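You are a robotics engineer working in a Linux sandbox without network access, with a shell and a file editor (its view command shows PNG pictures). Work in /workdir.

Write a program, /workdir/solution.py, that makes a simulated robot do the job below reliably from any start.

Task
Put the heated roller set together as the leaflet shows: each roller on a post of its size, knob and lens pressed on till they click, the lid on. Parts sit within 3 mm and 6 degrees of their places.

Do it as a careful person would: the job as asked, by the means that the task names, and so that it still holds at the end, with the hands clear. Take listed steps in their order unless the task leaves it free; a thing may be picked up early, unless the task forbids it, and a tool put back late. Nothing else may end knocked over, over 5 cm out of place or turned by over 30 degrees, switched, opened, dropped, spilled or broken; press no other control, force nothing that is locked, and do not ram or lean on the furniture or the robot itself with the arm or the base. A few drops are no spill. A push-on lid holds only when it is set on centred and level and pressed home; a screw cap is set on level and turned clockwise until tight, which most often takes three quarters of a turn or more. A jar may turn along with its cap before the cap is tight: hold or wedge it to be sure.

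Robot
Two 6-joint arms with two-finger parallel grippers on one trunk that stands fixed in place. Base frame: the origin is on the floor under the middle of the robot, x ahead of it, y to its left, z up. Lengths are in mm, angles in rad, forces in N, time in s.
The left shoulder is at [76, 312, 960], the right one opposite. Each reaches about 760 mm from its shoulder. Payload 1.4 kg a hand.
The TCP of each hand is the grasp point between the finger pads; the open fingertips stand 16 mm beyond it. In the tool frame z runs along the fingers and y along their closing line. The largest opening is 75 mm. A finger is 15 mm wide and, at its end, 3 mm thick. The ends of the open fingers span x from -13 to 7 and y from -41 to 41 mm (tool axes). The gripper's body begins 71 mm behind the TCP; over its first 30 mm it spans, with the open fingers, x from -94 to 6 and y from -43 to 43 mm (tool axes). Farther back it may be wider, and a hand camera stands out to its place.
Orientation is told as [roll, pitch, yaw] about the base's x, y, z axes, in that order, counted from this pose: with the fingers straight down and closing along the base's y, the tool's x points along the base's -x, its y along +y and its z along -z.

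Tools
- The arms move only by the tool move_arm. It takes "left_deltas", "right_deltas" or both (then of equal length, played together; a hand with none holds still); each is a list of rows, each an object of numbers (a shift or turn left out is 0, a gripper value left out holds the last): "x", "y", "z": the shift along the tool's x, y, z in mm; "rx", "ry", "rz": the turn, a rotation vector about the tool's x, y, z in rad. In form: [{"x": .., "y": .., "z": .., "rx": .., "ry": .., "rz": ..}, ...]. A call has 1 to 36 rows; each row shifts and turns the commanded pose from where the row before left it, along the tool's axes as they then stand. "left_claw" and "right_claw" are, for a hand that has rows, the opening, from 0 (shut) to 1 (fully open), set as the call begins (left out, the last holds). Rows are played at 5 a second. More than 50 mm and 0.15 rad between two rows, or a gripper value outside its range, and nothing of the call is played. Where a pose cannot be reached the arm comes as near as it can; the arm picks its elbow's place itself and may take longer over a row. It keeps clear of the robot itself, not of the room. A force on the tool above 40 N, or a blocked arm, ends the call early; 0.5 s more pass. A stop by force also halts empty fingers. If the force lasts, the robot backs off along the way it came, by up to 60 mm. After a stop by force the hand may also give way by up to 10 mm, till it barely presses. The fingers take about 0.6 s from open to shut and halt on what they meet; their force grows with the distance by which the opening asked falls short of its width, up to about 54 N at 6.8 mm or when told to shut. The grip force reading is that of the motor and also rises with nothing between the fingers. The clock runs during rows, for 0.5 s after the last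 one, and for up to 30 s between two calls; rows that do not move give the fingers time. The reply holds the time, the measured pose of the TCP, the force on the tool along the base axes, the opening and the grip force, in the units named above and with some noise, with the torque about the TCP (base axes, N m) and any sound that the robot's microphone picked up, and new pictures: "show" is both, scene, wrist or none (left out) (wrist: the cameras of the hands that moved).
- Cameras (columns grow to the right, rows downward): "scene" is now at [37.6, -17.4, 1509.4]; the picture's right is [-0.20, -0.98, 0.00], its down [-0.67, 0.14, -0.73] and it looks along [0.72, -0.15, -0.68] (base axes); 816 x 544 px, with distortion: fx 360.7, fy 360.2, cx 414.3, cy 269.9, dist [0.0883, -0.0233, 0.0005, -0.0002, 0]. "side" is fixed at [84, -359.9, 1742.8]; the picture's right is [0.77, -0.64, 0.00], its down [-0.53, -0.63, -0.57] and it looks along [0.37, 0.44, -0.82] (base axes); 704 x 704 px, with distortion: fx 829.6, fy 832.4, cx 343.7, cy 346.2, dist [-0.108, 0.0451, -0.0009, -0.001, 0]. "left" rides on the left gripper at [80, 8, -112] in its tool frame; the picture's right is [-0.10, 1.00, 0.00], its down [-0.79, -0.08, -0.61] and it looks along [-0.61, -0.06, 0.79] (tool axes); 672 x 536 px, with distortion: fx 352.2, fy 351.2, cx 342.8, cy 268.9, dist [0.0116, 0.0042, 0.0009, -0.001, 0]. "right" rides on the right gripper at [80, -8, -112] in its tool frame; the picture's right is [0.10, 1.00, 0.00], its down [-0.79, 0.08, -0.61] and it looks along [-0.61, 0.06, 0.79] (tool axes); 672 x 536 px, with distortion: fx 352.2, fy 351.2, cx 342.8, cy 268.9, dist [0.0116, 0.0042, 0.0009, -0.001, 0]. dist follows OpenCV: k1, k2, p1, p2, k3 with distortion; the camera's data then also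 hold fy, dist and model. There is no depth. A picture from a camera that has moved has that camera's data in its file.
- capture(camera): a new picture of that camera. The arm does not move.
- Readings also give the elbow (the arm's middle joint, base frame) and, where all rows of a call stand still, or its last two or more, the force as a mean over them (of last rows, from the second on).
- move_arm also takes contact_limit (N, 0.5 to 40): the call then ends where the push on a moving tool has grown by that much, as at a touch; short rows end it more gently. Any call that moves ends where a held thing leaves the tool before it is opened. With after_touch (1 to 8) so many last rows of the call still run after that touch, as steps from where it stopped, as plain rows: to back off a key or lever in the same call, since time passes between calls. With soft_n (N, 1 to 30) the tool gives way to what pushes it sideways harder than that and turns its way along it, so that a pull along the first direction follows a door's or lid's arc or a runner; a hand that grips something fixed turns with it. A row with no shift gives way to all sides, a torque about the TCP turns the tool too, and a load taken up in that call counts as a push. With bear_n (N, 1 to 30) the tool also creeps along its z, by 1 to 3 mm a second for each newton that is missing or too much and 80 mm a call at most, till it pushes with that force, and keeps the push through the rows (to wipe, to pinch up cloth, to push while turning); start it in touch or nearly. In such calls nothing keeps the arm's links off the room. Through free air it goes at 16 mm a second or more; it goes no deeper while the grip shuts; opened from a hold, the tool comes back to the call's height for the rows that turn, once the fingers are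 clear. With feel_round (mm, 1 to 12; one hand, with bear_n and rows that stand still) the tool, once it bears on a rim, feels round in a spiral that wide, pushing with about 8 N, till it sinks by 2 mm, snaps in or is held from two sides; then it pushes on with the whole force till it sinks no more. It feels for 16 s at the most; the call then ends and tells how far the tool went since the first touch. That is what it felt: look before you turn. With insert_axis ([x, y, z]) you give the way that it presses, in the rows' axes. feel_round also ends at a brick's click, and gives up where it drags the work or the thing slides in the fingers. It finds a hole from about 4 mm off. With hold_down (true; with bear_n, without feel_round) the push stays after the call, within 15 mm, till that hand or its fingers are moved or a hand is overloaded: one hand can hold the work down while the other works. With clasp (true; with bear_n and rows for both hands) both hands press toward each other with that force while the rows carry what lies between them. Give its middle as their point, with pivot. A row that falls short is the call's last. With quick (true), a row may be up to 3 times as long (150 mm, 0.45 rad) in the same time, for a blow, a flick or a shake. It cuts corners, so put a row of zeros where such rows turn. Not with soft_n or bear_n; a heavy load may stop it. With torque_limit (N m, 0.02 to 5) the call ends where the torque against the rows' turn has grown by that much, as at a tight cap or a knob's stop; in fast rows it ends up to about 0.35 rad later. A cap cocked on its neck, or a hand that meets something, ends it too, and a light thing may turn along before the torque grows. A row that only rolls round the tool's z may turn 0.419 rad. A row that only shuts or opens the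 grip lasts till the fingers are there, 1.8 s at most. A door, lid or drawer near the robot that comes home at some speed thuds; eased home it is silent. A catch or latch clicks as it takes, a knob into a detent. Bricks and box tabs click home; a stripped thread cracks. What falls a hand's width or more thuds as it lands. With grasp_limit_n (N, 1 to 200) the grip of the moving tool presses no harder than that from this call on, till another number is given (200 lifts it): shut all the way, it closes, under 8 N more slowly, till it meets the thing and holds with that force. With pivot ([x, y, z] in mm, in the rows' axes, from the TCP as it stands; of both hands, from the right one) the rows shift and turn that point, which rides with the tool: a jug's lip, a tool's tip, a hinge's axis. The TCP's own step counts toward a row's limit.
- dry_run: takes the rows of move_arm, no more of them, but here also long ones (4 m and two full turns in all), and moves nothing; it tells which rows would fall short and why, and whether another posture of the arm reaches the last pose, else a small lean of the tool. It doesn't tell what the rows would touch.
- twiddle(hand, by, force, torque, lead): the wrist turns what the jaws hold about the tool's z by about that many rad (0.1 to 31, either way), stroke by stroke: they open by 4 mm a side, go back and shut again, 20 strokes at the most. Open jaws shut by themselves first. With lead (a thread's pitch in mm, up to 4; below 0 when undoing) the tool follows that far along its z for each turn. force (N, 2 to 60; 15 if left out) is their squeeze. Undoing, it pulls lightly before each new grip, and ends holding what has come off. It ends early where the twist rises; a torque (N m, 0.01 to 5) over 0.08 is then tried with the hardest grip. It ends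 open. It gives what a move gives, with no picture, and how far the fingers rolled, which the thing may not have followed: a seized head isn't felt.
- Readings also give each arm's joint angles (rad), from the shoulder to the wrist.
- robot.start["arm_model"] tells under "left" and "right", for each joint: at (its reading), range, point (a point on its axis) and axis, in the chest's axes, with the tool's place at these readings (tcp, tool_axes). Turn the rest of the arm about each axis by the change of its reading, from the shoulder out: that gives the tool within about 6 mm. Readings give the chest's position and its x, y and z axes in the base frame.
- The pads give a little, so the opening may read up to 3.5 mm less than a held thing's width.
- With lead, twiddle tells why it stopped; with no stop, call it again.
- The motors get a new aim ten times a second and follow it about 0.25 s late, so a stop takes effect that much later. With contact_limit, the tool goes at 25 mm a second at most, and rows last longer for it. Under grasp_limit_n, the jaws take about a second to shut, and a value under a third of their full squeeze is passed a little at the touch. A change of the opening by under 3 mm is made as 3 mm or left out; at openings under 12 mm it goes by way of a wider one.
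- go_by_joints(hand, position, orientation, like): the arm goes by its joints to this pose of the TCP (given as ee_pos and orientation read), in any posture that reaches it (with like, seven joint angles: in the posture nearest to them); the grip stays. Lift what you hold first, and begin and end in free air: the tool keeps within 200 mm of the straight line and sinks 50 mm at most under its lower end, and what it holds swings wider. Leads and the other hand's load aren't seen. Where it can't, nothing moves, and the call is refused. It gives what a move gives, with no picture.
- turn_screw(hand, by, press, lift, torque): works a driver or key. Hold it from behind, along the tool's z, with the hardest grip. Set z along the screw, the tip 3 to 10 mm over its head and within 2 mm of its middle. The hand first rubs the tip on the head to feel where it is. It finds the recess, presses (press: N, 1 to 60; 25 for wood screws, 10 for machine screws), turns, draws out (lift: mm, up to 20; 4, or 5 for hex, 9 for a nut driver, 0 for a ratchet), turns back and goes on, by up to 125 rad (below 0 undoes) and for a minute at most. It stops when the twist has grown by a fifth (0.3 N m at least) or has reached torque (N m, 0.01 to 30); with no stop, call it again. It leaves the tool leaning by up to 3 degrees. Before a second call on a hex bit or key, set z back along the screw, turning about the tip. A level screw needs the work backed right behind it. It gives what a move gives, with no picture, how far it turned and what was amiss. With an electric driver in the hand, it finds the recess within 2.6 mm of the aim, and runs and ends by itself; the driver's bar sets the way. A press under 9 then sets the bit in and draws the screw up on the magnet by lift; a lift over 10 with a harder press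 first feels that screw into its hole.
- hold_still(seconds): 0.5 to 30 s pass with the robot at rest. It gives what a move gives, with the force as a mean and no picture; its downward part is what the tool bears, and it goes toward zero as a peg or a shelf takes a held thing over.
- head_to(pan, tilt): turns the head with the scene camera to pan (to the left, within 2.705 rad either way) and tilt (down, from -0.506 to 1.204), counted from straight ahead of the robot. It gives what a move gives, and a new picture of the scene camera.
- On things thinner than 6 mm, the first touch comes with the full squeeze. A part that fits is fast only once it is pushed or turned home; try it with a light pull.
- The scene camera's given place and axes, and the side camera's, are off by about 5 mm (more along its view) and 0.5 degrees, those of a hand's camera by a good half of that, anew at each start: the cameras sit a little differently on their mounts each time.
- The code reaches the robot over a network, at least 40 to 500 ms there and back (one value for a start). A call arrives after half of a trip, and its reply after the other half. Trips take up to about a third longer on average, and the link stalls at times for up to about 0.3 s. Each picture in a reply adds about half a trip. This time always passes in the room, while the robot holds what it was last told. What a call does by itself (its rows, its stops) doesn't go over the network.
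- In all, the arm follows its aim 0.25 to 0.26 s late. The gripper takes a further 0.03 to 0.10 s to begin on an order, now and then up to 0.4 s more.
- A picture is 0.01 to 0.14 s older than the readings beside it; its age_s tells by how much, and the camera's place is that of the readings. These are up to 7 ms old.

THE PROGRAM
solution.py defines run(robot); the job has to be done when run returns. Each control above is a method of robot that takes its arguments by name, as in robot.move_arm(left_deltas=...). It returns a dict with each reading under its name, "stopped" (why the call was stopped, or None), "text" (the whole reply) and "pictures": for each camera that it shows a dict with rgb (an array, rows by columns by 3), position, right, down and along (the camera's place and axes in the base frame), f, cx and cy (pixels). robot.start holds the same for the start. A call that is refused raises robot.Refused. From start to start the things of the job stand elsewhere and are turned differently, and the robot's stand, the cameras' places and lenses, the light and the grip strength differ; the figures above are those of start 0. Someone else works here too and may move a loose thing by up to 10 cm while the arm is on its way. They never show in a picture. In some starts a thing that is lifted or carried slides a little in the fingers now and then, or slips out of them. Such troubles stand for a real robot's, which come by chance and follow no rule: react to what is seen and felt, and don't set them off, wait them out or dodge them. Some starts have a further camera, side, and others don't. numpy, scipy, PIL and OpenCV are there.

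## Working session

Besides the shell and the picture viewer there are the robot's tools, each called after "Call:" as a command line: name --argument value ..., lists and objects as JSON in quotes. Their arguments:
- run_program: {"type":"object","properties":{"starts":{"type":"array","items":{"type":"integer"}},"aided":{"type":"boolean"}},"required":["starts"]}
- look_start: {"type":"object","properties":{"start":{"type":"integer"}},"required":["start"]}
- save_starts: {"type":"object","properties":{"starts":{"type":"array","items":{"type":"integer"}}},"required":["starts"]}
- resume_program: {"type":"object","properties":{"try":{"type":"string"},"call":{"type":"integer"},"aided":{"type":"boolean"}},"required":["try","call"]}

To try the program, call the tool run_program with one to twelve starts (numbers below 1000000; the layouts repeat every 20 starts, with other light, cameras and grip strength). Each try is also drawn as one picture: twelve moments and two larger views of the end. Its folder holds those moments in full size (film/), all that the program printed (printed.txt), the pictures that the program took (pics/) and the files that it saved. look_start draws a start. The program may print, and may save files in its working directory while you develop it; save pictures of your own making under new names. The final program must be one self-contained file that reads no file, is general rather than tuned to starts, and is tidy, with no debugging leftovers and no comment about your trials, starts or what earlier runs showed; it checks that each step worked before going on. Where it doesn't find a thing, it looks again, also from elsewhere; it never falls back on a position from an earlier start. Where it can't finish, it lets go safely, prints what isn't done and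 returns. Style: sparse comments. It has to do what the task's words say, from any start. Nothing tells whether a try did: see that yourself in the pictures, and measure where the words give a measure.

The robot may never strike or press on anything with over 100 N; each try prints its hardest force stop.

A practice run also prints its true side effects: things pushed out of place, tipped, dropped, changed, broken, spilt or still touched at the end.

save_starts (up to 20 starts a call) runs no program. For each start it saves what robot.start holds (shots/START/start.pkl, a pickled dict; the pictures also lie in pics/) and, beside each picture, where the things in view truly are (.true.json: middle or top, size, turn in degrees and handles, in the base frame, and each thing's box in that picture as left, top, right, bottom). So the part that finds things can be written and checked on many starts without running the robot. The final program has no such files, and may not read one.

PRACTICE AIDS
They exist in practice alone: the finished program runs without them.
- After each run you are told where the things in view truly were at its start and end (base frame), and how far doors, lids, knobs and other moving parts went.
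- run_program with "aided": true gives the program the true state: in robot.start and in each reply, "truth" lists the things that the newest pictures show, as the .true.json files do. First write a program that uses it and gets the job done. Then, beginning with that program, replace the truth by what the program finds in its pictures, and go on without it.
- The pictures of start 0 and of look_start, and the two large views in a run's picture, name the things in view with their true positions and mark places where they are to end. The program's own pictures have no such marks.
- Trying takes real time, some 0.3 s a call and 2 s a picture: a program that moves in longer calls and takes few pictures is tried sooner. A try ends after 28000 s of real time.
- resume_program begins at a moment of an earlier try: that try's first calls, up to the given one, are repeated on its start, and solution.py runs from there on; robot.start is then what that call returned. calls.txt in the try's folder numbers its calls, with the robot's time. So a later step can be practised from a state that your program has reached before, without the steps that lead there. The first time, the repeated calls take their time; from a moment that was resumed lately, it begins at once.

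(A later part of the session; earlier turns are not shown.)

```bash
cd /workdir && cp dev/final_v3.py solution.py && tail -40 runs/048_start37/log.txt | cut -c1-220 && cat src/h_job.py
```

```text
      try lens [ 567.8 -194.6  756.7] 100 12.0 1.0
      try lens [ 567.1 -194.6  756.7] 96 11.0 1.0
      try lens [ 565.3 -176.7  756.7] -84 13.0 0.92
     notice lens [0. 0. 0.] True
    look #170 r [-3.4 -7.6 -3.1  0.3 -1.9  6.3] [-2.2  2.8 -1.5] lar:15/0.9 med:4/0.0 med:30/0.9 sma:18/0.9 sma:25/0.8 pin:69/1.0 len:16/0.2 kno:27/1.0 lid:117/0.9
      try lens [ 561.4 -186.   749.8] False 17.0 0.47
      try lens [ 567.7 -194.2  756.5] 100 21.0 0.86
      try lens [ 563.9 -177.9  756.5] -75 20.0 0.85
      try lens [ 567.3 -194.4  756.5] 96 20.0 0.9
      try lens [ 565.2 -178.   756.5] -82 22.0 1.0
      try lens [ 565.1 -178.   756.5] -82 22.0 0.95
      try lens [ 567.2 -194.5  756.5] 97 20.0 0.9
    look #172 r [-12.5  -3.9  -0.6  -0.7  -1.4   6.8] [-2.   2.7 -1. ] sma:68/0.9 sma:73/0.9 pin:78/1.0 kno:37/0.9 lid:187/0.9
      try lens [ 561.9 -189.1  749.9] False 21.0 0.48
      try lens [ 567.  -195.   756.6] 98 23.0 0.91
      try lens [ 564.6 -178.   756.6] -81 24.0 0.96
      try lens [ 564.2 -178.   756.6] -78 24.0 0.88
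      try lens [ 568.  -194.7  756.6] 104 23.0 0.96
      try lens [ 562.9 -178.4  756.6] -70 24.0 0.88
      try lens [ 569.8 -194.   756.6] 114 24.0 0.79
    look #175 l [-13.5  -2.5   1.5   0.   -4.1   1.9] [2.7 1.2 0.7] sma:64/0.8 sma:62/0.9 pin:48/1.0 kno:10/0.9 lid:171/0.9
      try lens [ 567.9 -186.5  750.2] False 19.0 0.47
      try lens [ 563.7 -180.1  756.8] -74 19.0 1.0
      try lens [ 567.8 -194.7  756.7] 105 19.0 1.0
      try lens [ 567.4 -194.4  756.8] 105 19.0 1.0
      try lens [ 563.4 -179.8  756.9] -74 19.0 1.0
      try lens [ 563.  -179.9  756.9] -71 20.0 1.0
      try lens [ 568.5 -194.4  756.8] 110 19.0 1.0
    look #177 l [-13.8  -9.7  -3.    1.7  -4.1   1.6] [-0.1 -2.9 -3.1] hea:80/0.8 lar:52/0.7 lar:14/0.9 med:20/0.8 med:48/0.9 sma:45/1.0 sma:45/0.9 pin:29/1.0 len:15/1.0 kno:10/1.0 lid:103/0.9
plan lens right 27.1 [-90.  108.8 -53.3] (array([ 479.5, -160.2,  756.3]), 127)
    gape [np.float64(1.6), np.float64(3.1), 5]
    look #181 r [14.   0.8 -2.1  0.9 -1.2  7. ] [ 2.  -0.5 -1.6] hea:9/1.0 sma:15/1.0 pin:78/0.8 len:33/0.8 kno:28/0.9 lid:170/0.6
    postures 20 10 10 28
    look #183 r [14.8 -0.3 -2.2  0.9 -1.2  6.9] [ 2.9 -0.7 -1.6] sma:6/1.0 pin:100/0.6 len:40/0.7 kno:38/0.9 lid:121/0.6
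    align [ 4.  -2.2  1.4] -0.8
    grasp miss [-1.2 -0.1 -1.9]
    opening 12.5
Stopped: time is up.
Not done: large roller, medium roller, medium roller, small roller, small roller, pin cup, lens, knob, lid.
calls 190 clock 662.1 real 1013 cpu 320
class Job(Planner):
    def survey(self):
        """Finds the heater, then the parts beside it, and lets each hand see how it truly lies."""
        if not any(self.find_heater(self.visit(hand, T)) for hand, T in self.lookouts()):
            raise Trouble('the heater was not found')
        for count, (hand, T) in enumerate(self.lookouts(), 1):
            view = self.visit(hand, T)
            for part in self.parts if self.sees(self.heater) else ():
                if not part.known:
                    self.find(part, view)
            if count >= 2 and all(part.known for part in self.parts):
                break
        self.footprints = np.vstack([place(thing.pose, thing.solids[0].corners) for thing in self.obstacles()])[:, :2]
        print('found', [(part.name[:3], part.at.round().tolist()) for part in self.parts if part.known], self.heater.at)  #dev

    def search(self, part):
        """Looks for a part from one place after another, till a second view bears out the first."""
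        foot = vec(*part.at[:2], self.table.at[2] + DECK * (part.parent is self.heater))
        for hand, T in self.lookouts(part, foot):
            view = self.visit(hand, T)
            if self.sees(part, .5):
                break
            if not part.known or part in self.world.missing():
                part.known = False
                self.find(part, view, fallen=True)
        if not part.known:
            raise Trouble(f'the {part.name} was not found')
        if 'roller' in part.name and not stance(part.pose) and self.upended(part, view):
            self.world.put(part, part.parent, part.T @ part.flip, part.doubt(part.T))

    def confirm(self, part, view, planned):
        """Makes sure that a part still stands where the plan has it."""
        if not self.sees(part):
            part.known = False
            self.find(part, view)
        if not part.known or apart(part.pose, planned)[0] > 15 or part.pose[:3, 2] @ planned[:3, 2] < .5:
            raise Trouble(f'the {part.name} is not where it was')

    def pick(self, hand, part, hold, span, opening):
        """Takes a part where it is span wide; hold gives the tool's pose from the part's. Leaves it if it lies
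        otherwise than planned."""
        planned = part.pose
        goal = lambda z=0: shifted(hold(part.pose), UP * z)
        twist = None if part.spins(planned) else lambda: half_turn(heading(goal()) - heading(hand.tool.pose))
        over = place(planned, part.skin)[:, 2].max() + 24 - goal()[2, 3]
        self.park(self.other(hand))
        high = next((z for z in (22, 40, 60) if self.gaps(hand, goal(over + z), opening, part).min() > 9), 80)
        for z in sorted({high, 22}, reverse=True):  # close to other things, the first look is from above them
            self.travel(hand, goal(over + z), **hand.claw(opening))
            view = self.look(hand)
        print('    high', high) if high > 22 else 0  #dev
        fallen = (self.failures or part.offered) and not self.at_seat(part, part.pose)
        if part.clicks and fallen and self.mistaken(part, view):
            return
        self.confirm(part, view, planned)
        if self.gaps(hand, goal(), opening, part).min() < -2:
            raise Trouble(f'something is in the way of the {part.name}')
        hand.move(hand.aim(goal(over)), step=10)
        self.confirm(part, self.look(hand), planned)
        self.align(hand, hand, hand.tool, lambda: goal(over)[:3, 3], min((opening - span) / 2.5 + .1, 6), twist)
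        hand.move(hand.aim(goal()), step=8)
        self.close_in(hand, hand.tool, lambda: goal()[:3, 3], min(.8 + part.height / 40, 2), twist)
        reached = hand.tool.at
        print('    grasp miss', reached - goal()[:3, 3])  #dev
        if norm(reached - goal()[:3, 3]) > 7:
            raise Trouble(f'the fingers do not get round the {part.name}')
        hand.grip(0)
        hand.span, self.taken = span, (part.pose, heading(hand.tool.pose))
        print('    opening', hand.opening)  #dev
        if not hand.grips():
            hand.grip(opening)
            raise Trouble(f'the {part.name} is not in the grip')
        self.world.drag(part, hand.tool.at - reached)
        self.world.loosen(part, spread((1.2, 1.2, .3), 1))
        self.look(hand)
        self.world.attach(part, hand.tool)
        self.world.loosen(part, spread(.3, .5))
        hand.load = part

    def carry_pose(self, hand, T, azimuth):
        """The tool's pose at which its load is at T."""
        part = hand.load
        R = T[:3, :3] @ part.T[:3, :3].T
        spin = azimuth - heading(R)
        if not lies(T):
            R = turn(UP * (spin if part.round else spin - half_turn(spin))) @ R
        return pose(T[:3, 3] - R @ part.T[:3, 3], R)

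    def approach(self, hand, azimuth):
        """Brings the load over its seat. While the heater is bare, only its ring marks tell where it is, so
        the hand first looks from so far back that they show."""
        part, ahead = hand.load, turn(UP * azimuth)
        over = lambda: self.carry_pose(hand, shifted(self.seat(part), UP * (part.stops[0] + 16)), azimuth)
        if self.assembly() == [self.heater]:
            for k in range(7):
                T = pose(over()[:3, 3] - ahead[:, 0] * 20 * k, turn(ahead[:, 1] * 4 * DEG * k) @ over()[:3, :3])
                if unit(place(inv(T @ hand.camera.T), self.seat(part)[:3, 3]))[2] > np.cos(28 * DEG):
                    break
            print('    back', k)  #dev
            self.travel(hand, T)
            self.look(hand)
        self.travel(hand, over())

    def touch_down(self, hand, T, azimuth):
        """Tells whether the load has come to rest at T."""
        hand.move(hand.aim(self.carry_pose(hand, shifted(T, -4 * UP), azimuth)), step=6, learn=False)
        hand.push(-5 * UP)
        off = hand.load.at - T[:3, 3]
        print('    down', off, hand.load.pose[:2, 2] * 57, hand.force)  #dev
        return norm(off[:2]) < 5.5 and off[2] < 3.3

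    def threaded(self, hand, T, azimuth):
        """Lets a roller down a little way first, so that it bears only lightly if it sticks on the post's tip."""
        hand.move(hand.aim(self.carry_pose(hand, shifted(T, UP * (POST - 15)), azimuth)), step=6, learn=False)
        off = hand.load.at - T[:3, 3]
        print('    threaded', off)  #dev
        return norm(off[:2]) < 6 and off[2] < POST - 9

    def line_up(self, hand, eye, T, azimuth):
        """Brings the load to T, just over an edge, and dips it past that edge."""
        part = hand.load
        for z in (6, 0) if part.at[2] > T()[2, 3] + 10 else (0,):
            hand.move(hand.aim(self.carry_pose(hand, shifted(T(), UP * z), azimuth)), step=8)
        self.close_in(hand, part, lambda: T()[:3, 3], 2.5, self.twist(part))
        self.look(eye)
        count, share = self.world.tally(self.assembly())
        if count >= 14 and share < .25:
            raise Trouble('the heater is not where it was')
        self.align(hand, eye, part, lambda: T()[:3, 3], part.play, self.twist(part))
        hand.nudge(part.at, T()[:3, 3] - UP * 8 - part.at)
        aside = (T()[:3, 3] - part.at) * (1, 1, 0)
        print('    dipped', part.at - T()[:3, 3])  #dev
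        if norm(aside) > 1.3 * part.play:
            hand.nudge(part.at, aside)

    def insert(self, hand, eye, azimuth):
        """Lowers the load into its seat; anew and a little nearer or farther if it comes to rest on an edge."""
        part, stops = hand.load, hand.load.stops
        for ahead in (0, 0, 1.5, -1.5, 3, -3):
            at = lambda z: shifted(self.seat(part), turn(UP * azimuth) @ (ahead, 0, z))
            for z in stops:
                self.line_up(hand, eye, lambda: at(z), azimuth)
            stops = stops[-1:]
            if stops[0] < POST or self.threaded(hand, at(0), azimuth):
                down = self.touch_down(hand, self.seat(part), azimuth)
                if down if part.round else self.centre(hand, eye):
                    return
            hand.relax()
            self.rise(hand, max(at(stops[0])[2, 3] - part.at[2], 0))
            self.world.loosen(part, spread(.7, 1.5))
            if self.assembly() == [self.heater]:
                self.approach(hand, azimuth)
        raise Trouble(f'the {part.name} does not go in')

    def twist(self, part):
        return None if part.round else lambda: half_turn(heading(self.heater.pose) - heading(part.pose))

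    def centre(self, hand, eye):
        """The rim leaves the lid some room, so it is lifted a little, lined up and set down again. If it seems
        to lie below the deck, it is seen too far off, and its seat is taken to lie as far off."""
        lid = hand.load
        corners = lid.solids[0].corners[lid.solids[0].corners[:, 2] < .1]
        for within in (1.3, 1.3, 1.7, 2):
            self.look(eye)
            print('    corners', place(inv(self.seat(lid)) @ lid.pose, corners)[:, 2].max())  #dev
            if place(inv(self.seat(lid)) @ lid.pose, corners)[:, 2].max() > RIM - 1.5:
                break
            foot, camera = place(inv(self.heater.pose), vec(lid.at, eye.camera.at))
            lid.seat = LID_SEAT + (foot - camera) * np.clip(foot[2] - DECK - .3, -2.5, 0) / (foot - camera)[2]
            if self.seated(lid, within):
                return True
            hand.relax()
            self.align(hand, eye, lid, lambda: place(self.seat(lid), UP * 3), 1, self.twist(lid))
            hand.nudge(lid.at, place(self.seat(lid), -3 * UP) - lid.at)
        return False

    def watch(self, eye, point):
        """The lid blinds the hand that holds it, so the other one looks on."""
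        for aside in (10, 0, -10):
            T = self.vantage(eye, point + UP * 45, 400, 32 * DEG, aside * DEG * -eye.outward, 12 * DEG)
            if T is not None:
                return self.travel(eye, T, **eye.claw(75))
        raise Trouble('the heater cannot be watched')

    def open_up(self, hand, part):
        """Takes the push off, and opens the fingers as far as there is room."""
        hand.relax()
        hand.load = None
        openings = np.minimum(hand.span + vec(22, 17, 12, 7), 75)
        hand.grip(next((o for o in openings if self.gaps(hand, hand.tool.pose, o, part).min() > 2), openings[-1]))

    def rock(self, hand, ahead):
        """Bears on a part till it clicks. A part that tips takes the tool along, and is rocked back upright."""
        hand.push(-5 * UP)
        print('    press', 5, hand.force, hand.snapped, hand.tool.at - self.origin)  #dev
        touch = hand.tool.at
        hand.push(-17 * UP - ahead)
        print('    press', 17, hand.force, hand.snapped, hand.tool.at - self.origin)  #dev
        back = unit((touch - 1.9 * ahead - hand.tool.at) * (1, 1, 0))  # less what the arm itself gives
        for down, along, aside in ((20, 3, 0), (20, 5, 0), (22, 2, 3), (22, 2, -3)):
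            if hand.snapped or norm(hand.tool.at - touch) > 11:
                return
            hand.push(along * back + aside * np.cross(UP, back) - down * UP - ahead)
            print('    press', down, hand.force, hand.snapped, hand.tool.at - self.origin)  #dev

    def press(self, part):
        """Presses a part home with the shut fingertips, which come down on a slant."""
        ways = [(cost + 3 * lean, lean, azimuth, hand) for hand in self.hands
                for lean, (cost, azimuth) in zip(LEANS, self.holds(hand, part, shifted(part.pose, UP * 10), 0))]
        cost, lean, azimuth, hand = min(ways, key=lambda way: way[0])
        if cost == np.inf:
            raise Trouble(f'no hand can press the {part.name}')
        self.way = hand, lean
        print('plan press', hand.side, lean / DEG, azimuth / DEG)  #dev
        R, ahead = tool_axes(lean, azimuth), turn(UP * azimuth)
        slant = ahead @ (.3, 0, 1)
        goal = lambda z: pose(part.at + UP * part.height + slant * z - R @ (5, 0, 16), R)
        self.park(self.other(hand))
        self.travel(hand, goal(25), **hand.claw(0))
        self.look(hand)
        hand.move(hand.aim(goal(8)), step=8)
        self.close_in(hand, hand.tool, lambda: goal(8)[:3, 3], 2.5)
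        self.look(hand)
        self.align(hand, hand, hand.tool, lambda: goal(8)[:3, 3], 1.2)
        for z in (0, -3):
            hand.nudge(hand.tool.at, slant * min(goal(z)[2, 3] - hand.tool.at[2], 0))
        self.origin = goal(0)[:3, 3]  #dev
        self.rock(hand, ahead[:, 0])
        hand.relax()
        self.rise(hand, 35)
        self.world.loosen(part, spread(1, 2))
        self.check(hand, part)
        if not hand.snapped:
            raise Trouble(f'the {part.name} has not clicked')

    def seated(self, part, within=2.4):
        """The seats of the round parts leave them no room to lie aside, so only the lid has to be centred.
        The knob and the lens are too small to be measured closely; their click tells the rest."""
        T = inv(self.seat(part)) @ part.pose
        off = T[:3, 3]
        print('    seated?', off, T[:2, 2] * 57, round(half_turn(heading(T)) / DEG, 1), self.world.seen.get(part))  #dev
        centred = norm(off[:2]) < 4 if part.round else norm(off[:2]) < within and abs(half_turn(heading(T))) < 3 * DEG
        high, tilt = (3.6, 8) if part.clicks else (2.7, 5)
        return centred and abs(off[2]) < high and T[2, 2] > np.cos(tilt * DEG)

    def pass_on(self, hand, part, spot, azimuth):
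        """Puts the load down on the table. One that is to lie goes straight down, however it has turned in the grip."""
        world, spot = self.world, inv(self.table.pose) @ spot
        self.park(self.other(hand))
        self.travel(hand, self.carry_pose(hand, shifted(self.table.pose @ spot, UP * 18), azimuth))
        self.look(hand)
        if lies(spot):
            spot = inv(self.table.pose) @ part.pose
            spot = shifted(spot, -UP * place(spot, part.skin)[:, 2].min())
        self.touch_down(hand, self.table.pose @ spot, azimuth)
        self.open_up(hand, part)
        world.attach(part, self.table)
        world.loosen(part, spread(1, 3))
        if not stance(spot):
            flat = upright(part.T[:3, 3] * (1, 1, 0), heading(part.T))
            world.tell(part, self.table, flat, spread((99, 99, .3), (.1, .1, 99)))
        self.rise(hand, 40)
        self.look(hand)

    def fit_in(self, hand, part, azimuth):
        world, eye = self.world, hand
        self.approach(hand, azimuth)
        if not part.round:
            eye = self.other(hand)
            self.watch(eye, self.seat(part)[:3, 3])
        self.look(eye)
        self.insert(hand, eye, azimuth)
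        self.open_up(hand, part)
        world.attach(part, self.heater)
        world.loosen(part, spread(1.5, 2))
        world.loosen(self.heater, spread((.7, .7, 0), UP * .3))
        part.offered = True
        self.rise(hand, 40)
        self.check(eye, part)

    def check(self, eye, part):
        """A part that isn't seen in its seat has to be looked for."""
        view = self.look(eye)
        if not (self.sees(part, .5) and self.seated(part)):
            part.known = False
            self.find(part, view)

    def in_place(self, part):
        return part.known and part.parent is self.heater and self.seated(part)

    def advance(self, part):
        """One step towards having the part in its place. How a part leans that sits askew in its seat can't
        be told, so it is put down on the table first, where it comes to stand or lie."""
        if not part.known:
            return self.search(part)
        if self.in_place(part) and self.presses < 3:
            self.presses += 1
            return self.press(part)
        askew, self.presses = part.round and self.at_seat(part, part.pose), 0
        leg = self.plan(part)
        if leg is None:
            return self.rescue(part)
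        lean, here, there, hand, spot = leg
        self.way = hand, lean
        if stance(part.pose) == 2:  # its axes are turned to suit the way it will be laid down
            spin = pose(R=turn(UP * (heading(part.pose) - here - np.pi)))
            self.world.put(part, part.parent, part.T @ spin, part.doubt(part.T))
        hold = lambda T: shifted(self.hold(part, T, lean, here), UP * 2 * askew)
        self.pick(hand, part, hold, part.width, self.gape(hand, part, hold(part.pose)))
        if hand.load and askew:
            self.put_aside(hand)
        elif hand.load and spot is None:
            self.fit_in(hand, part, there)
        elif hand.load:
            self.pass_on(hand, part, spot, there)

    def rescue(self, part):
        hand, G, span = self.tight_hold(part)
        print('plan rescue', hand.side, span, numbers(part.pose @ G))  #dev
        self.pick(hand, part, lambda T: T @ G, span, span + 9)
        if hand.load:
            self.put_aside(hand)

    def put_aside(self, hand):
        """Puts the load on a free place, standing if the grip allows; else back where it was taken."""
        part = hand.load
        for places, room in ((self.spots(part, hand), 9), (self.spots(part, hand, room=12), 3),
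                             (self.beds(part, hand), 3), (self.beds(part, hand, hand), 3)):
            for T in places:
                goal = self.carry_pose(hand, T, heading(T))
                gaps = self.gaps(hand, goal, min(hand.span + 12, 75))
                if gaps[0] > -2 and gaps[1:].min() > room and hand.bend(hand.aim(goal)):
                    return self.pass_on(hand, part, T, heading(T))
        self.pass_on(hand, part, *self.taken)

    def free_hands(self):
        """Puts down what a hand still holds, and lifts the hands clear."""
        for hand in self.hands:
            if hand.load:
                self.put_aside(hand)
            elif self.table.at[2] and self.gaps(hand, hand.tool.pose, hand.opening).min() < 15:
                self.rise(hand, 45)

    def recover(self, part):
        """Clears the hands and looks at the heater, and for other parts that were missed in a picture.
        Every other time the part itself is looked for afresh."""
        self.free_hands()
        for other in self.parts:
            if other.missed and other is not part and not other.done:
                other.missed = False
                self.search(other)
        if part.known:
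            self.visit(*next(self.lookouts(part, self.seat(part)[:3, 3])))
            part.known = len(self.failures) % 2 == 1 and part not in self.world.missing()

    def finish(self, part):
        self.failures, self.way, self.presses = [], (None, 0), 0
        self.left.snapped = self.right.snapped = False
        step = self.advance
        for _ in range(40):
            try:
                step(part)
                step = self.advance
            except Trouble as trouble:
                if len(self.failures) > 8:
                    raise
                print(f'Trying again: {trouble}.')
                self.failures.append(self.way)
                step = self.recover
                continue
            if self.in_place(part) and (not part.clicks or self.left.snapped or self.right.snapped):
                doubt = spread((.6 * part.play, .6 * part.play, .4), (.5, .5, 99))
                self.world.tell(part, self.heater, upright(part.seat, heading(part.T)), doubt)
                part.done = True
                return
        raise Trouble(f'the {part.name} could not be put in its place')

    def crowding(self, part):
        others = [thing for thing in self.obstacles(part) if thing.parent is self.table]
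        return sum(1 / norm(part.at - thing.at) for thing in others) if part.known else np.inf

    def assemble(self):
        """Of two rollers of a size, the one with more room round it goes first."""
        self.survey()
        for name, seat in [(part.name, part.seat) for part in self.parts]:
            part = min((part for part in self.parts if part.name == name and not part.done), key=self.crowding)
            part.seat = seat
            self.finish(part)


def run(robot):
    job = Job(robot)
    try:
        job.assemble()
    except Exception as trouble:  # whatever it was, the hands still have to let go
        print(f'Stopped: {trouble}.')
    try:
        job.free_hands()
        for hand in job.hands:
            job.park(hand)
    except (Trouble, robot.Refused) as trouble:
        print(f'The hands could not be cleared: {trouble}.')
    left = [part.name for part in job.parts if not part.done]
    print('Not done: ' + ', '.join(left) + '.' if left else 'The roller set is put together.')
```

```bash
cd /workdir && cat src/g_moves.py
```

```text
class Mover(Bench):
    """Looking, and moving a hand without touching anything. Poses here are the true ones."""

    def look(self, hand):
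        for _ in range(3):  # a picture is a little older than its readings, so the hand has to be at rest
            before, reply = hand.reading, hand.play([], 1, show='wrist')
            if apart(before, hand.reading)[0] < 4:
                break
        for each in self.hands:
            each.read(reply)
            each.drift()
        view = View(reply['pictures'][hand.side], hand.camera)
        if self.heater.known:
            self.take_in(view)
            self.notice(view)
            dev_look(self, hand, view, reply)  #dev
        return view

    def notice(self, view):
        """Finds anew what has been moved on the table, if the rest of the picture fits."""
        gone = [part for part in self.world.missing() if part in self.parts and part.parent is self.table]
        count, share = self.world.tally([thing for thing in self.obstacles() if thing not in gone])
        for part in gone:
            before = part.at  #dev
            part.missed = not (count > 40 and share > .6 and self.find(part, view, lies(part.pose)))
            print('     notice', part.name, part.at - before, part.missed)  #dev

    def sees(self, thing, least=.35):
        count, share = self.world.tally([thing])
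        return count * share >= 8 and share >= least

    def gaps(self, hand, T, opening, but=None):
        """The room between the hand at T and the table, and each thing on it. The table may be lower by a part."""
        points, floor = place(T, hand.points(opening)), self.table.at[2]
        if but and lies(but.pose) and apart(but.pose, T)[0] < 80:
            floor = min(floor, place(but.pose, but.skin)[:, 2].min())
        gaps = [self.gap(points, [thing]).min() for thing in self.obstacles(but)]
        return vec(points[:, 2].min() - floor + 3, *gaps)

    def hidden(self, hand, T, part, foot):
        """How far other parts reach into the sight of a part at foot, for the hand at T."""
        line = np.linspace(place(T, hand.camera.T[:3, 3]), foot + UP * 10, 25)
        others = [thing for thing in self.obstacles(part) if thing is not self.heater]
        return max(part.half[0] - self.gap(line, others).min(), 0) * part.round

    def safe_height(self, hand, goal):
        """How high the tool has to pass on its way to the goal."""
        points = hand.points(hand.opening)
        if hand.load:
            points = np.vstack([points, place(hand.load.T, hand.load.skin)])
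        first, height = hand.tool.pose, -np.inf
        boxes = [place(thing.pose, solid.corners) for thing in self.obstacles() for solid in thing.solids]
        boxes = [(box.min(0) - 15, box.max(0) + 15) for box in boxes]
        for share in np.linspace(0, 1, int(apart(first, goal)[0] / 25) + 3):
            T = between(first, goal, share)
            cloud = place(T, points)
            for low, high in boxes:
                over = ((cloud[:, :2] > low[:2]) & (cloud[:, :2] < high[:2])).all(1)
                if over.any():
                    height = max(height, T[2, 3] + high[2] + 3 - cloud[over, 2].min())
        return height

    def halfway(self, hand, goal):
        """A plain posture on the way to the goal; with a load, one over the table."""
        point = min(hand.tool.at, goal[:3, 3], key=lambda point: norm(point - hand.pivots[1]))
        ways = (pose((*point[:2], self.table.at[2] + 160), tool_axes(lean * DEG, hand.bearing(point)))
                for lean in (10, 25, 40) if hand.load)
        return next((T for T in ways if hand.bend(hand.aim(T)) > .8), hand.home)

    def travel(self, hand, goal, **options):
        """Up, across and down; in two legs if the hand has to turn far."""
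        far = goal is not hand.home and apart(hand.tool.pose, goal)[1] > 85 * DEG
        for end in ([self.halfway(hand, goal)] if far else []) + [goal]:
            height = self.safe_height(hand, end)
            ways = [shifted(T, UP * (height - T[2, 3])) for T in (hand.tool.pose, end) if T[2, 3] < height - 1]
            hand.move(*[hand.aim(T) for T in (*ways, end)], **options)

    def rise(self, hand, height):
        hand.move(shifted(hand.reading, UP * height), step=10)

    def other(self, hand):
        return self.hands[hand is self.left]

    def park(self, hand):
        if apart(hand.tool.pose, hand.home)[0] > 60:
            self.travel(hand, hand.home)

    def vantage(self, hand, point, distance, slope, aside, clear=4 * DEG):
        """The tool's pose from which its camera sees the point so far clear of the fingers; None if out of reach."""
        azimuth = hand.bearing(point) + aside
        R = tool_axes(max(58 * DEG + clear - slope, 0), azimuth)
        for far in distance + np.arange(0, 130, 20):
            eye = point - far * vec(np.cos(slope) * np.cos(azimuth), np.cos(slope) * np.sin(azimuth), -np.sin(slope))
            T = pose(eye - R @ hand.camera.T[:3, 3], R)
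            if hand.bend(hand.aim(T)) > .8 and self.gaps(hand, T, 75).min() > 25 and T[2, 3] > self.table.at[2] + 125:
                return T

    def lookouts(self, part=None, foot=None):
        """Hands and poses to look from: first those with the best sight of a part's place, then all over the bench."""
        if part and self.within_reach(foot):
            views = [(hand, self.vantage(hand, foot + UP * 25, 270, slope * DEG, aside * DEG))
                     for slope, aside in ((45, 0), (45, 25), (45, -25), (35, 0), (35, 40), (35, -40))
                     for hand in sorted(self.hands, key=lambda hand: norm(hand.pivots[1] - foot))]
            views = [view for view in views if view[1] is not None]
            yield from sorted(views, key=lambda view: self.hidden(*view, part, foot))[:4]
        for x, y, lean, azimuth in ((370, 130, 24, -12), (270, 130, 0, -12), (350, 400, 24, 20), (450, 130, 35, -25)):
            for hand in self.hands:
                yield hand, pose((x, y * hand.outward, 1010), tool_axes(lean * DEG, azimuth * DEG * hand.outward))

    def visit(self, hand, T):
        self.park(self.other(hand))
        self.travel(hand, T, **hand.claw(75))
        return self.look(hand)

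    def close_in(self, hand, frame, goal, within, twist=None):
        """Brings a frame that rides with the hand to its goal, going by the readings."""
        for step in range(5):
            miss, angle = goal() - frame.at, twist and twist()
            miss[2] *= abs(miss[2]) > 1.5 * within + .5
            if max(norm(miss), 90 * abs(angle or 0)) < within or norm(miss) > 6 and step > 2:
                break
            if norm(miss) > 6:
                hand.move(upright(frame.at + miss, angle or 0) @ pose(-frame.at) @ hand.reading, step=8)
            else:
                hand.nudge(frame.at, miss, angle)

    def align(self, hand, eye, frame, goal, within, twist=None):
        """Looks and corrects till a frame that rides with the hand stands over its goal."""
        for left in range(5, -1, -1):
            miss = goal() - frame.at
            print('    align', -miss, twist and round(twist() / DEG, 1))  #dev
            if max(norm(miss[:2]), 90 * abs(twist()) if twist else 0) < within * (1 if left > 2 else 1.7):
                return
            if left:
                self.close_in(hand, frame, goal, within * .8, twist)
                self.look(eye)
        raise Trouble(f'the {hand.side} hand could not be lined up')


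# How a hand may lean against a part's axis. With the first ones the part can stand, with the others it has fallen.
LEANS = np.r_[16:61:4, 75, 90, 105, 120, 132, -48, -60, -75, -90, -105, -120, -130] * DEG
STANDING = abs(LEANS - 38 * DEG) < 25 * DEG
HANDLING = 2.5  # what it costs to take a part up once more


class Planner(Mover):
    """Chooses the hand for a part and how it leans. A part keeps its lean in the hand from start to end."""

    def tilt(self, T, lean):
        return lean - np.sign(lean) * np.pi / 2 * stance(T)

    def around(self, part, T, height, R):
        """The tool's pose with the axes R and the pads round the part at T, so far up its axis."""
        depth = max(part.grip[1], (19 - part.half[0]) * lies(T))
        return pose(place(T, UP * height) - R[:, 2] * depth, R)

    def hold(self, part, T, lean, azimuth):
        R = tool_axes(self.tilt(T, lean), azimuth if part.spins(T) else azimuth + half_turn(heading(T) - azimuth))
        return self.around(part, T, part.grip[0] if lean in LEANS[STANDING] else part.height / 2, R)

    def asides(self, part, T, lean, straight):
        """How far aside from the straight way a hand may come to the part at T."""
        if lies(T):
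            return [2 * half_turn((heading(T) + np.pi * (lean < 0) - straight) / 2)] * int(abs(lean) > 45 * DEG)
        if abs(self.tilt(T, lean) - 38 * DEG) > 25 * DEG:
            return []
        if part.round:
            return vec(0, 10, -10, 20, -20, 30, -30, 45, -45, 60, -60) * DEG
        return [half_turn(heading(T) - straight)]

    def cost(self, hand, part, T, goal, opening):
        """What speaks against a hold: a stretched arm, and things close to the hand or in its camera's way."""
        bend = min(hand.bend(hand.aim(shifted(goal, UP * z))) for z in (0, max(part.stops[0], 50)))
        gaps = self.gaps(hand, goal, opening, part) if bend else np.zeros(1)
        if gaps.min() <= 0:
            return np.inf
        hidden = self.hidden(hand, shifted(goal, UP * part.stops[0]), part, T[:3, 3])
        return 3 * max(.95 - bend, 0) + .04 * (np.maximum(8 - gaps, 0) ** 2).sum() + .1 * hidden

    def holds(self, hand, part, T, opening):
        """For each lean: what the best hold on the part at T costs, and its azimuth."""
        straight = hand.bearing(T[:3, 3])
        table = np.full((len(LEANS), 2), np.inf)
        for row, lean in zip(table, LEANS):
            for aside in self.asides(part, T, lean, straight):
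                goal = self.hold(part, T, lean, straight + aside)
                if abs(aside) >= row[0] or aside == 0 and not hand.bend(hand.aim(goal)):
                    break
                cost = abs(aside) + self.cost(hand, part, T, goal, opening)
                if cost < row[0]:
                    row[:] = cost, straight + aside
        table[:, 0] += 2 * (self.tilt(T, LEANS) - 24 * DEG) ** 2
        if not part.round:  # fingers that lie too flat get no firm hold on the lid's handle
            table[LEANS > 54 * DEG, 0] += 3 * HANDLING
        for failed, lean in self.failures:
            table[:, 0] += .6 * (failed is hand) * (abs(LEANS - lean) < 6 * DEG)
        return table

    def gape(self, hand, part, T):
        """How far to open for a hold at T. In a tight place the fingers share the room with what stands by."""
        room = lambda opening: min(self.gaps(hand, T, opening, part)[1:].min(), (opening - part.width) / 2, 5)
        print('    gape', [round(room(o), 1) for o in part.wide - vec(0, 5, 10)])  #dev
        return max(part.wide - vec(0, 5, 10), key=room)

    def tight_hold(self, part):
        """The best hold by its sides or its ends on a part that lies in a tight place, with the fingers hardly
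        wider than it: the hand, its pose in the part's axes, and the width between the pads."""
        T, ways = part.pose, []
        for hand, quarter, tilt, share in itertools.product(self.hands, range(4), range(-30, 46, 15), (.5, .25, .75)):
            if lies(T) and (share == .5 or part.height > 30 and quarter % 2 == 0):
                span = part.height if quarter % 2 else part.width
                goal = self.around(part, T, share * part.height, tool_axes(tilt * DEG, heading(T) + quarter * 90 * DEG))
                cost = self.cost(hand, part, T, goal, span + 9) + abs(share - .5) + abs(tilt - 20) / 60
                ways.append((cost + self.random.uniform(0, .2 * len(self.failures)), hand, inv(T) @ goal, span))
        cost, *way = min(ways, key=lambda way: way[0], default=[np.inf])
        if cost == np.inf:
            raise Trouble(f'no hand can take the {part.name} to its place')
        return way

    def spots(self, part, *hands, nearer=0, room=24):
        """Free places on the table, among those where things have stood or so much nearer; the roomy and handy
        ones first."""
        hull = ConvexHull(np.vstack([self.footprints, self.footprints - (nearer, 0)]))
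        points = grid(400, 15) + (*self.footprints.mean(0), self.table.at[2])
        points = points[(points[:, :2] @ hull.equations[:, :2].T + hull.equations[:, 2]).max(1) < -12 - nearer / 4]
        foot = part.skin[part.skin[:, 2] < 3] + UP * 10
        points = sorted(points, key=lambda point: sum(norm(point - hand.pivots[1]) ** 2 for hand in hands))
        for least, most in ((35, np.inf), (room, 35)) if part.round else ((15, np.inf),):
            for point in points:
                T = upright(point, np.mean([hand.bearing(point) for hand in (hands[0], *hands)]))
                if least < self.gap(place(T, foot), self.obstacles(part)).min() <= most:
                    yield T

    def beds(self, part, *hands):
        """Places to lay a fallen part on: crosswise before one hand, which can then raise it, or in line for both."""
        for spot in itertools.islice(self.spots(part, *hands, nearer=55), 0, 12 * part.round, 5):
            for aside in (0, 180) if hands[1:] else (-105, -90, 90, 105):
                yield spot @ pose(R=turn(UP * aside * DEG)) @ part.on_side

    def plan(self, part):
        """The first leg of the best way to the seat: the lean, the azimuths at both ends, the hand, and the
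        spot if the leg ends on the table. None if there is no way."""
        places = [part.pose, self.seat(part)]
        holds = lambda T, opening=part.wide: [self.holds(hand, part, T, opening) for hand in self.hands]
        table = np.array([holds(places[0]), holds(places[1], min(part.width + 7, 75))])
        taker = self.hands[table[1, :, :, 0].min(1).argmin()]
        giver = self.hands[table[0, :, :, 0][:, STANDING].min(1).argmin()]
        stages = [[], itertools.islice(self.spots(part, taker, giver), 0, 18, 3)]
        if stance(part.pose) and table[0].min() < np.inf:
            stages += [self.beds(part, *hands) for hands in ([self.left], [self.right], self.hands)]
        for stage, spots in enumerate(stages):
            for spot in spots:
                places, table = places + [spot], np.vstack([table, [holds(spot)]])
            legs = table[:, None, ..., 0] + table[..., 0] + HANDLING
            rest = np.where(np.arange(len(places)) == 1, 0, np.inf)
            for _ in range(4):
                rest = np.minimum(rest, (legs.min((2, 3)) + rest).min(1))
            if rest[0] < (np.inf if stage else table[:2, ..., 0].min((1, 2)).sum() + 2 * HANDLING):
                break
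        else:
            return None
        end, k, lean = np.unravel_index((legs[0] + rest[:, None, None]).argmin(), legs[0].shape)
        print('plan', part.name, self.hands[k].side, round(rest[0], 1), vec(LEANS[lean], *table[[0, end], k, lean, 1]) / DEG, end > 1 and (places[end][:3, 3], round(heading(places[end]) / DEG)))  #dev
        return LEANS[lean], *table[[0, end], k, lean, 1], self.hands[k], places[end] if end > 1 else None
```

```bash
cd /workdir && grep -n "DROP lens" -A400 runs/048_start1/log.txt | grep -v "try lens" | cut -c1-230 | head -90; cat src/b_arm.py
```

```text
102:DROP lens 67 36 20
103-   #107 STOPPED stopped in row 6 (right hand): the arm was blocked; the commanded pose is now the measured one
104-  landed [([561.0, -163.0, 755.0], 92, -143.0)]
105-Trying again: the lens has slipped out.
106-   #109 STOPPED stopped in row 15 (right hand): the arm was blocked; the commanded pose is now the measured one
107-Trying again: the right arm was held up.
108-     took turn_camera 180 364
109-    look #111 r [-5.4  3.3 15.1 -0.3 -3.1 -3.6] [16.1  3.6 11.3] lar:27/0.9 med:38/1.0 sma:19/0.9 sma:29/0.9 pin:66/1.0 kno:25/1.0 lid:87/0.9
118-     notice lens [0. 0. 0.] True
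119-    look #114 l [-4.4 23.1  4.6 -3.  -1.1 -0.3] [-0.4  4.2  3. ] sma:67/0.9 sma:65/0.9 pin:49/1.0 len:16/0.1 kno:11/0.9 lid:187/0.9
135-     notice lens [-8.2 11.6  0. ] False
136-    look #117 r [-24.6 -14.    1.1   3.4  -5.1  -4.7] [-2.9 -5.3 -0.8] lar:1/0.0 lar:6/0.8 med:9/0.9 med:11/1.0 sma:14/1.0 sma:25/0.8 pin:59/1.0 len:21/0.8 kno:14/1.0 lid:189/0.9
137-Trying again: no hand can take the lens to its place.
138-    look #120 l [-4.7 15.7 -0.9 -1.7 -1.6 -0.9] [-0.2 -0.5 -2.4] hea:85/1.0 lar:48/1.0 lar:77/0.9 med:50/1.0 med:59/0.9 lid:115/0.9
139-Trying again: no hand can take the lens to its place.
140-    look #122 l [-5.1 15.5  0.2 -1.7 -1.6 -0.9] [-0.4 -0.7 -1.4] hea:90/0.9 lar:46/0.9 lar:77/0.9 med:49/1.0 med:59/0.9 sma:6/1.0 lid:111/0.9
141-    look #125 r [-22.9  12.2  -0.9  -1.5  -7.   -2.6] [-4.1  0.2 -0.6] hea:67/0.9 lar:3/1.0 lar:7/1.0 med:4/1.0 med:57/0.9 sma:63/1.0 sma:67/0.9 pin:75/1.0 kno:34/0.9 lid:158/0.9
149-    look #127 r [-27.9   0.7  -0.2   1.9  -6.7  -3.6] [-5.   0.3  0. ] lar:17/0.9 med:42/1.0 sma:49/1.0 sma:57/0.9 pin:79/1.0 kno:36/0.9 lid:203/0.9
158-    look #129 r [-13.9  22.2  -3.   -4.5  -5.6  -2.5] [-3.   0.7 -2.6] hea:39/0.9 lar:11/0.4 med:22/0.9 med:65/1.0 sma:67/0.9 sma:71/0.9 pin:66/1.0 kno:36/0.9 lid:128/1.0
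166-    look #131 r [-27.4  13.   -1.8  -1.7  -7.1  -2.7] [-5.   1.3 -4.1] hea:42/0.7 lar:4/1.0 med:12/0.9 med:56/0.9 sma:63/1.0 sma:66/1.0 pin:71/1.0 len:10/0.7 kno:30/1.0 lid:160/1.0
167-    look #134 l [-7.9 11.8  1.1 -2.1 -2.  -0.5] [-0.1 -1.  -1.2] hea:78/0.8 lar:37/0.9 lar:53/0.9 med:7/0.9 med:50/0.9 sma:48/0.9 sma:45/1.0 pin:29/0.9 len:5/0.4 kno:10/1.0 lid:108/0.9
168-    look #137 r [-20.1  16.1  -2.5  -3.7  -6.6  -2.3] [-5.1 -0.4 -5.5] hea:67/0.8 lar:24/0.8 lar:44/1.0 med:6/0.8 med:46/0.9 sma:46/1.0 sma:47/0.9 pin:40/1.0 len:14/0.9 kno:21/0.9 lid:143/1.0
169-Trying again: no hand can take the lens to its place.
170-    look #140 l [-5.3 16.6 -0.2 -1.8 -1.7 -0.9] [-0.5 -0.4 -1.9] hea:85/1.0 lar:47/0.9 lar:78/0.9 med:49/1.0 med:58/0.9 lid:116/0.9
171-Trying again: no hand can take the lens to its place.
172-    look #142 l [-5.8 16.6 -0.2 -1.7 -1.7 -0.9] [-0.9 -0.3 -2. ] hea:88/0.9 lar:46/0.9 lar:77/0.9 med:49/0.9 med:59/0.9 sma:4/1.0 lid:114/0.9
173-    look #145 r [-24.3  12.3   0.2  -1.3  -7.1  -2.9] [-3.2 -1.1 -2.3] hea:57/0.9 lar:7/0.9 med:10/1.0 med:55/1.0 sma:61/1.0 sma:66/0.9 pin:76/1.0 kno:35/0.8 lid:150/0.9
181-    look #147 r [-29.6   1.1   1.5   1.8  -6.8  -3.7] [-4.3  0.1 -1. ] lar:28/0.8 med:50/1.0 sma:47/0.9 sma:62/0.9 pin:78/1.0 kno:36/0.9 lid:180/0.9
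190-    look #149 r [-14.5  23.4  -2.   -4.5  -5.7  -2.6] [-2.7  0.4 -4.5] hea:31/1.0 med:16/0.9 med:55/0.9 sma:69/0.9 sma:72/0.9 pin:69/1.0 kno:36/1.0 lid:176/0.9
198-    look #152 l [-3.1 24.1  3.  -2.8 -1.3 -0.4] [0.4 3.4 1.8] sma:70/0.9 sma:65/1.0 pin:46/1.0 len:7/1.0 kno:18/1.0 lid:182/0.9
199-    look #154 l [-7.2 10.9  2.2 -1.9 -2.  -0.2] [ 1.  -2.5 -0.8] hea:71/0.8 lar:37/0.9 lar:52/0.9 med:26/0.8 med:47/0.9 sma:48/0.9 sma:45/1.0 pin:29/0.9 len:7/0.7 kno:10/0.8 lid:120/0.9
200-    look #157 r [-20.4  17.7  -1.5  -3.5  -6.7  -2.3] [-4.4 -0.2 -7.3] hea:65/0.8 lar:23/0.9 lar:44/0.9 med:5/1.0 med:47/0.9 sma:47/1.0 sma:47/0.9 pin:41/1.0 len:15/1.0 kno:22/1.0 lid:142/1.0
201-plan lens right 23.5 [120.  -52.2 113.4] (array([ 480.4, -146. ,  752.1]), 113)
202-    gape [np.float64(2.0), np.float64(0.1), np.float64(-1.3)]
203-    look #159 r [12.4 21.4 -7.8 -7.  -1.4 -0.5] [ 3.6 -4.6 -7.3] sma:69/1.0 sma:146/1.0 pin:83/1.0 len:5/0.4 kno:31/1.0 lid:141/0.9
204-    postures 1 -4 -6 1
205-Trying again: the lens is not where it was.
206-   #161 STOPPED stopped in row 21 (right hand): the arm was blocked; the commanded pose is now the measured one
207-Trying again: the right arm was held up.
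208-    look #163 r [-27.1  17.   -0.1  -1.6  -7.5  -2.5] [-3.7  2.9 -6.9] hea:58/0.8 lar:8/0.9 med:22/0.9 med:22/0.9 sma:66/0.9 sma:72/0.9 pin:45/1.0 kno:38/0.8 lid:209/0.9
216-    look #165 r [-31.8   0.6   2.6   2.   -6.9  -3.8] [-4.5  0.3 -5.8] lar:16/0.9 med:33/1.0 sma:36/1.0 sma:48/0.9 pin:79/1.0 kno:36/0.9 lid:175/0.9
225-    look #167 r [-15.2  24.9  -0.7  -4.5  -5.8  -2.7] [-5.2  0.7 -9.1] hea:43/1.0 lar:13/0.5 med:22/0.9 med:64/0.9 sma:67/1.0 sma:69/0.9 pin:66/1.0 kno:36/0.9 lid:126/1.0
233-    look #169 r [-29.4  14.6   0.6  -1.7  -7.4  -2.7] [-5.2  1.4 -9.9] hea:41/0.7 lar:4/1.0 med:12/0.9 med:57/1.0 sma:62/1.0 sma:63/1.0 pin:69/1.0 len:13/0.8 kno:29/1.0 lid:169/0.9
234-plan lens right 25.7 [120.  -53.8 113.4] (array([ 480.4, -146. ,  752. ]), 113)
235-    gape [np.float64(2.6), np.float64(0.7), np.float64(-0.9)]
236-    look #171 r [10.8 20.7 -7.4 -7.  -1.1 -0.4] [ -1.6  -4.2 -11.1] sma:63/0.9 sma:131/1.0 pin:68/1.0 len:6/0.7 kno:37/1.0 lid:172/0.9
237-    postures 2 2 -5 6
238-Trying again: the lens is not where it was.
239-   #173 STOPPED stopped in row 21 (right hand): the arm was blocked; the commanded pose is now the measured one
240-GAVE UP the right arm was held up
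241-Not done: large roller, medium roller, small roller, small roller, pin cup, lens, knob, lid.
242-calls 174 clock 631.9 real 971 cpu 343
class Arm:
    """Moves one arm in terms of its readings, and makes up for the friction in its joints."""
    JOINTS = [0, 1, 3, 4, 5, 6]
    STRAIGHTEST = .4
    STIFFNESS = vec(80, 80, 80, 15, 10, 10)
    GRAIN = vec(1, 1, 1.5, 2, 2, 3) * 1e-3
    # How far each joint trails its command while it runs down and up.
    TRAIL = np.array([[-4, -26, -18, -12, -10, -8], [4, 27, 4, 14, 11, 8]]) * 1e-3

    def __init__(self, robot, side):
        self.robot, self.side = robot, side
        start = robot.start
        model = start['arm_model'][side]
        chest = pose(start['chest position'], np.array(start['chest axes']).T)
        self.zero = np.array(model['at'])[self.JOINTS]
        self.range = np.array(model['range'])[self.JOINTS]
        self.range[2, 0] = self.STRAIGHTEST
        self.pivots = place(chest, np.array(model['point'])[self.JOINTS])
        self.axes = unit(np.array(model['axis'])[self.JOINTS] @ chest[:3, :3].T)
        self.rest = chest @ pose(model['tcp'], Rotation.from_matrix(np.array(model['tool_axes']).T).as_matrix())
        self.trail = self.TRAIL.copy()
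        self.snapped = False
        self.read(start)
        self.command = self.reading

    def forward(self, q):
        T, points, axes = np.eye(4), [], []
        for point, axis, angle in zip(self.pivots, self.axes, q - self.zero):
            points.append(place(T, point))
            axes.append(T[:3, :3] @ axis)
            R = turn(axis * angle)
            T = T @ pose(point - R @ point, R)
        T = T @ self.rest
        return T, np.vstack([np.cross(axes, T[:3, 3] - points).T, np.transpose(axes)])

    def inverse(self, goal, q):
        """Joint angles for a pose, and by how much they miss it."""
        scale = vec(1, 1, 1, 200, 200, 200)
        for _ in range(25):
            T, J = self.forward(q)
            miss = scale * np.r_[goal[:3, 3] - T[:3, 3], rotvec(goal[:3, :3] @ T[:3, :3].T)]
            if norm(miss) < .02:
                break
            J = J * scale[:, None]
            for _ in range(2):  # the second time without the joints that are at their ends
                step = np.linalg.solve(J.T @ J + 30 * np.eye(6), J.T @ miss)
                J *= np.where(step < 0, q > self.range[:, 0], q < self.range[:, 1])
            q = np.clip(q + step * min(1, .4 / abs(step).max()), *self.range.T)
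        return q, norm(miss)

    def bend(self, goal):
        """How far the elbow is bent at a pose; zero if that is out of reach or a joint is near its end."""
        q, miss = self.inverse(goal, vec(0, .7, 1.2, .5, 1.57, 0))
        room = np.minimum(q - self.range[:, 0], self.range[:, 1] - q)
        return q[2] * (miss < .5 and q[2] > .6 and room.min() > .1)

    def bearing(self, point):
        return np.arctan2(*(point - self.pivots[1])[1::-1])

    def read(self, reply):
        get = lambda name: np.array(reply[f'{self.side}_{name}'], float)
        roll, pitch, yaw = get('orientation')
        self.reading = pose(get('ee_pos'), tool_axes(-pitch, yaw, roll))
        self.q = self.inverse(self.reading, get('joint angles')[self.JOINTS])[0]
        self.force = get('mean force' if f'{self.side}_mean force' in reply else 'force')  #dev
        self.opening = float(get('opening'))

    def play(self, commands, rest=0, **options):
        rows = []
        for goal in commands:
            first = self.command
            far, angle = apart(first, goal)
            count = int(max(far / 45, angle / .14)) + 1
            for k in range(count):
                T = between(first, goal, (k + 1) / count)
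                step = inv(self.command) @ T
                rows.append(dict(zip(('x', 'y', 'z', 'rx', 'ry', 'rz'), [*step[:3, 3], *rotvec(step[:3, :3])])))
                self.command = T
        rows += [{'x': 0.}] * rest
        while True:
            reply = self.robot.move_arm(**{self.side + '_deltas': rows[:36]}, **options)
            rows = rows[36:]
            self.read(reply)
            for sound in re.findall('snap|click|pop', str(reply.get('heard'))):
                self.snapped = sound != 'pop'
            if reply['stopped'] or 'out of reach' in reply['text']:
                self.command, rows = self.reading, []
            if not rows:
                return reply

    def lead(self):
        return self.inverse(self.command, self.q)[0] - self.q

    def move(self, *goals, step=22., learn=True, **options):
        """Straight from goal to goal. Each joint's command leads it by its trail."""
        first, path = self.reading, []
        for goal in goals:
            far, angle = apart(first, goal)
            count = int(max(far / step, angle * 300 / step)) + 1
            path += [between(first, goal, (k + 1) / count) for k in range(count)]
            first = goal
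        q = turning = self.q
        lead, way, commands = self.lead(), np.zeros(6), []
        for T in path:
            q = self.inverse(T, q)[0]
            going = abs(q - turning) > self.GRAIN
            way = np.where(going, np.sign(q - turning), way)
            turning = np.where(going, q, turning)
            lead = np.where(way > 0, self.trail[1], np.where(way < 0, self.trail[0], lead))
            commands.append(self.forward(q + lead)[0])
        if self.play(commands, 2, **options)['stopped'] or learn and apart(self.reading, goal)[0] > 45:
            raise Trouble(f'the {self.side} arm was held up')
        if learn:
            self.learn(way, q)

    def learn(self, way, wanted):
        """What a joint fell short by adds to its trail, and partly to the opposite one, as a load would."""
        self.trail += (wanted - self.q) * abs(way) * (.5 + .2 * np.outer((-1, 1), way))
        usual = self.TRAIL[1] - self.TRAIL[0]
        width = np.clip(self.trail[1] - self.trail[0], .6 * usual, 1.5 * usual)
        self.trail = np.clip(self.trail.mean(0), -.06, .06) + np.outer((-.5, .5), width)

    def nudge(self, point, shift, twist=None):
        """Shifts a point that rides with the tool by a little: up or down with the shoulder, sideways with
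        the wrist, whose short levers make the finest steps. A twist is about the vertical."""
        before, J = self.q, self.forward(self.q)[1]
        J = np.vstack([J[:3] + np.cross(J[3:].T, point - self.reading[:3, 3]).T, 100 * J[5]])
        rows, joints = [0, 1], [3, 4]
        for row, joint, wanted in ((2, 1, shift[2]), (3, 5, twist is not None)):
            if wanted:
                rows, joints = rows + [row], joints + [joint]
        J, target, change = J[np.ix_(rows, joints)], np.r_[shift, 100 * (twist or 0)][rows], np.zeros(6)
        change[joints] = np.linalg.solve(J.T @ J + 300 * np.eye(len(rows)), J.T @ target)
        way = np.sign(change) * (abs(change) > .0015)
        lead = np.where(way > 0, self.trail[1], np.where(way < 0, self.trail[0], self.lead()))
        self.play([self.forward(before + change * abs(way) + lead)[0]], 2)
        self.learn(way, before + change)

    def push(self, force):
        """Sets the commands so far beyond where the arm stands that it pushes with this force."""
        lead = force @ self.forward(self.q)[1][:3] / 1000 / self.STIFFNESS
        goal = self.forward(self.q + lead + self.trail.mean(0))[0]
        count = int(apart(self.command, goal)[0] / 8) + 1
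        self.play([between(self.command, goal, (k + 1) / count) for k in range(count)], 2)

    def relax(self):
        self.push(np.zeros(3))

    def claw(self, opening):
        return {self.side + '_claw': float(np.clip(opening / 75, 0, 1))}

    def grip(self, opening):
        self.play([], 6, **self.claw(opening))
```

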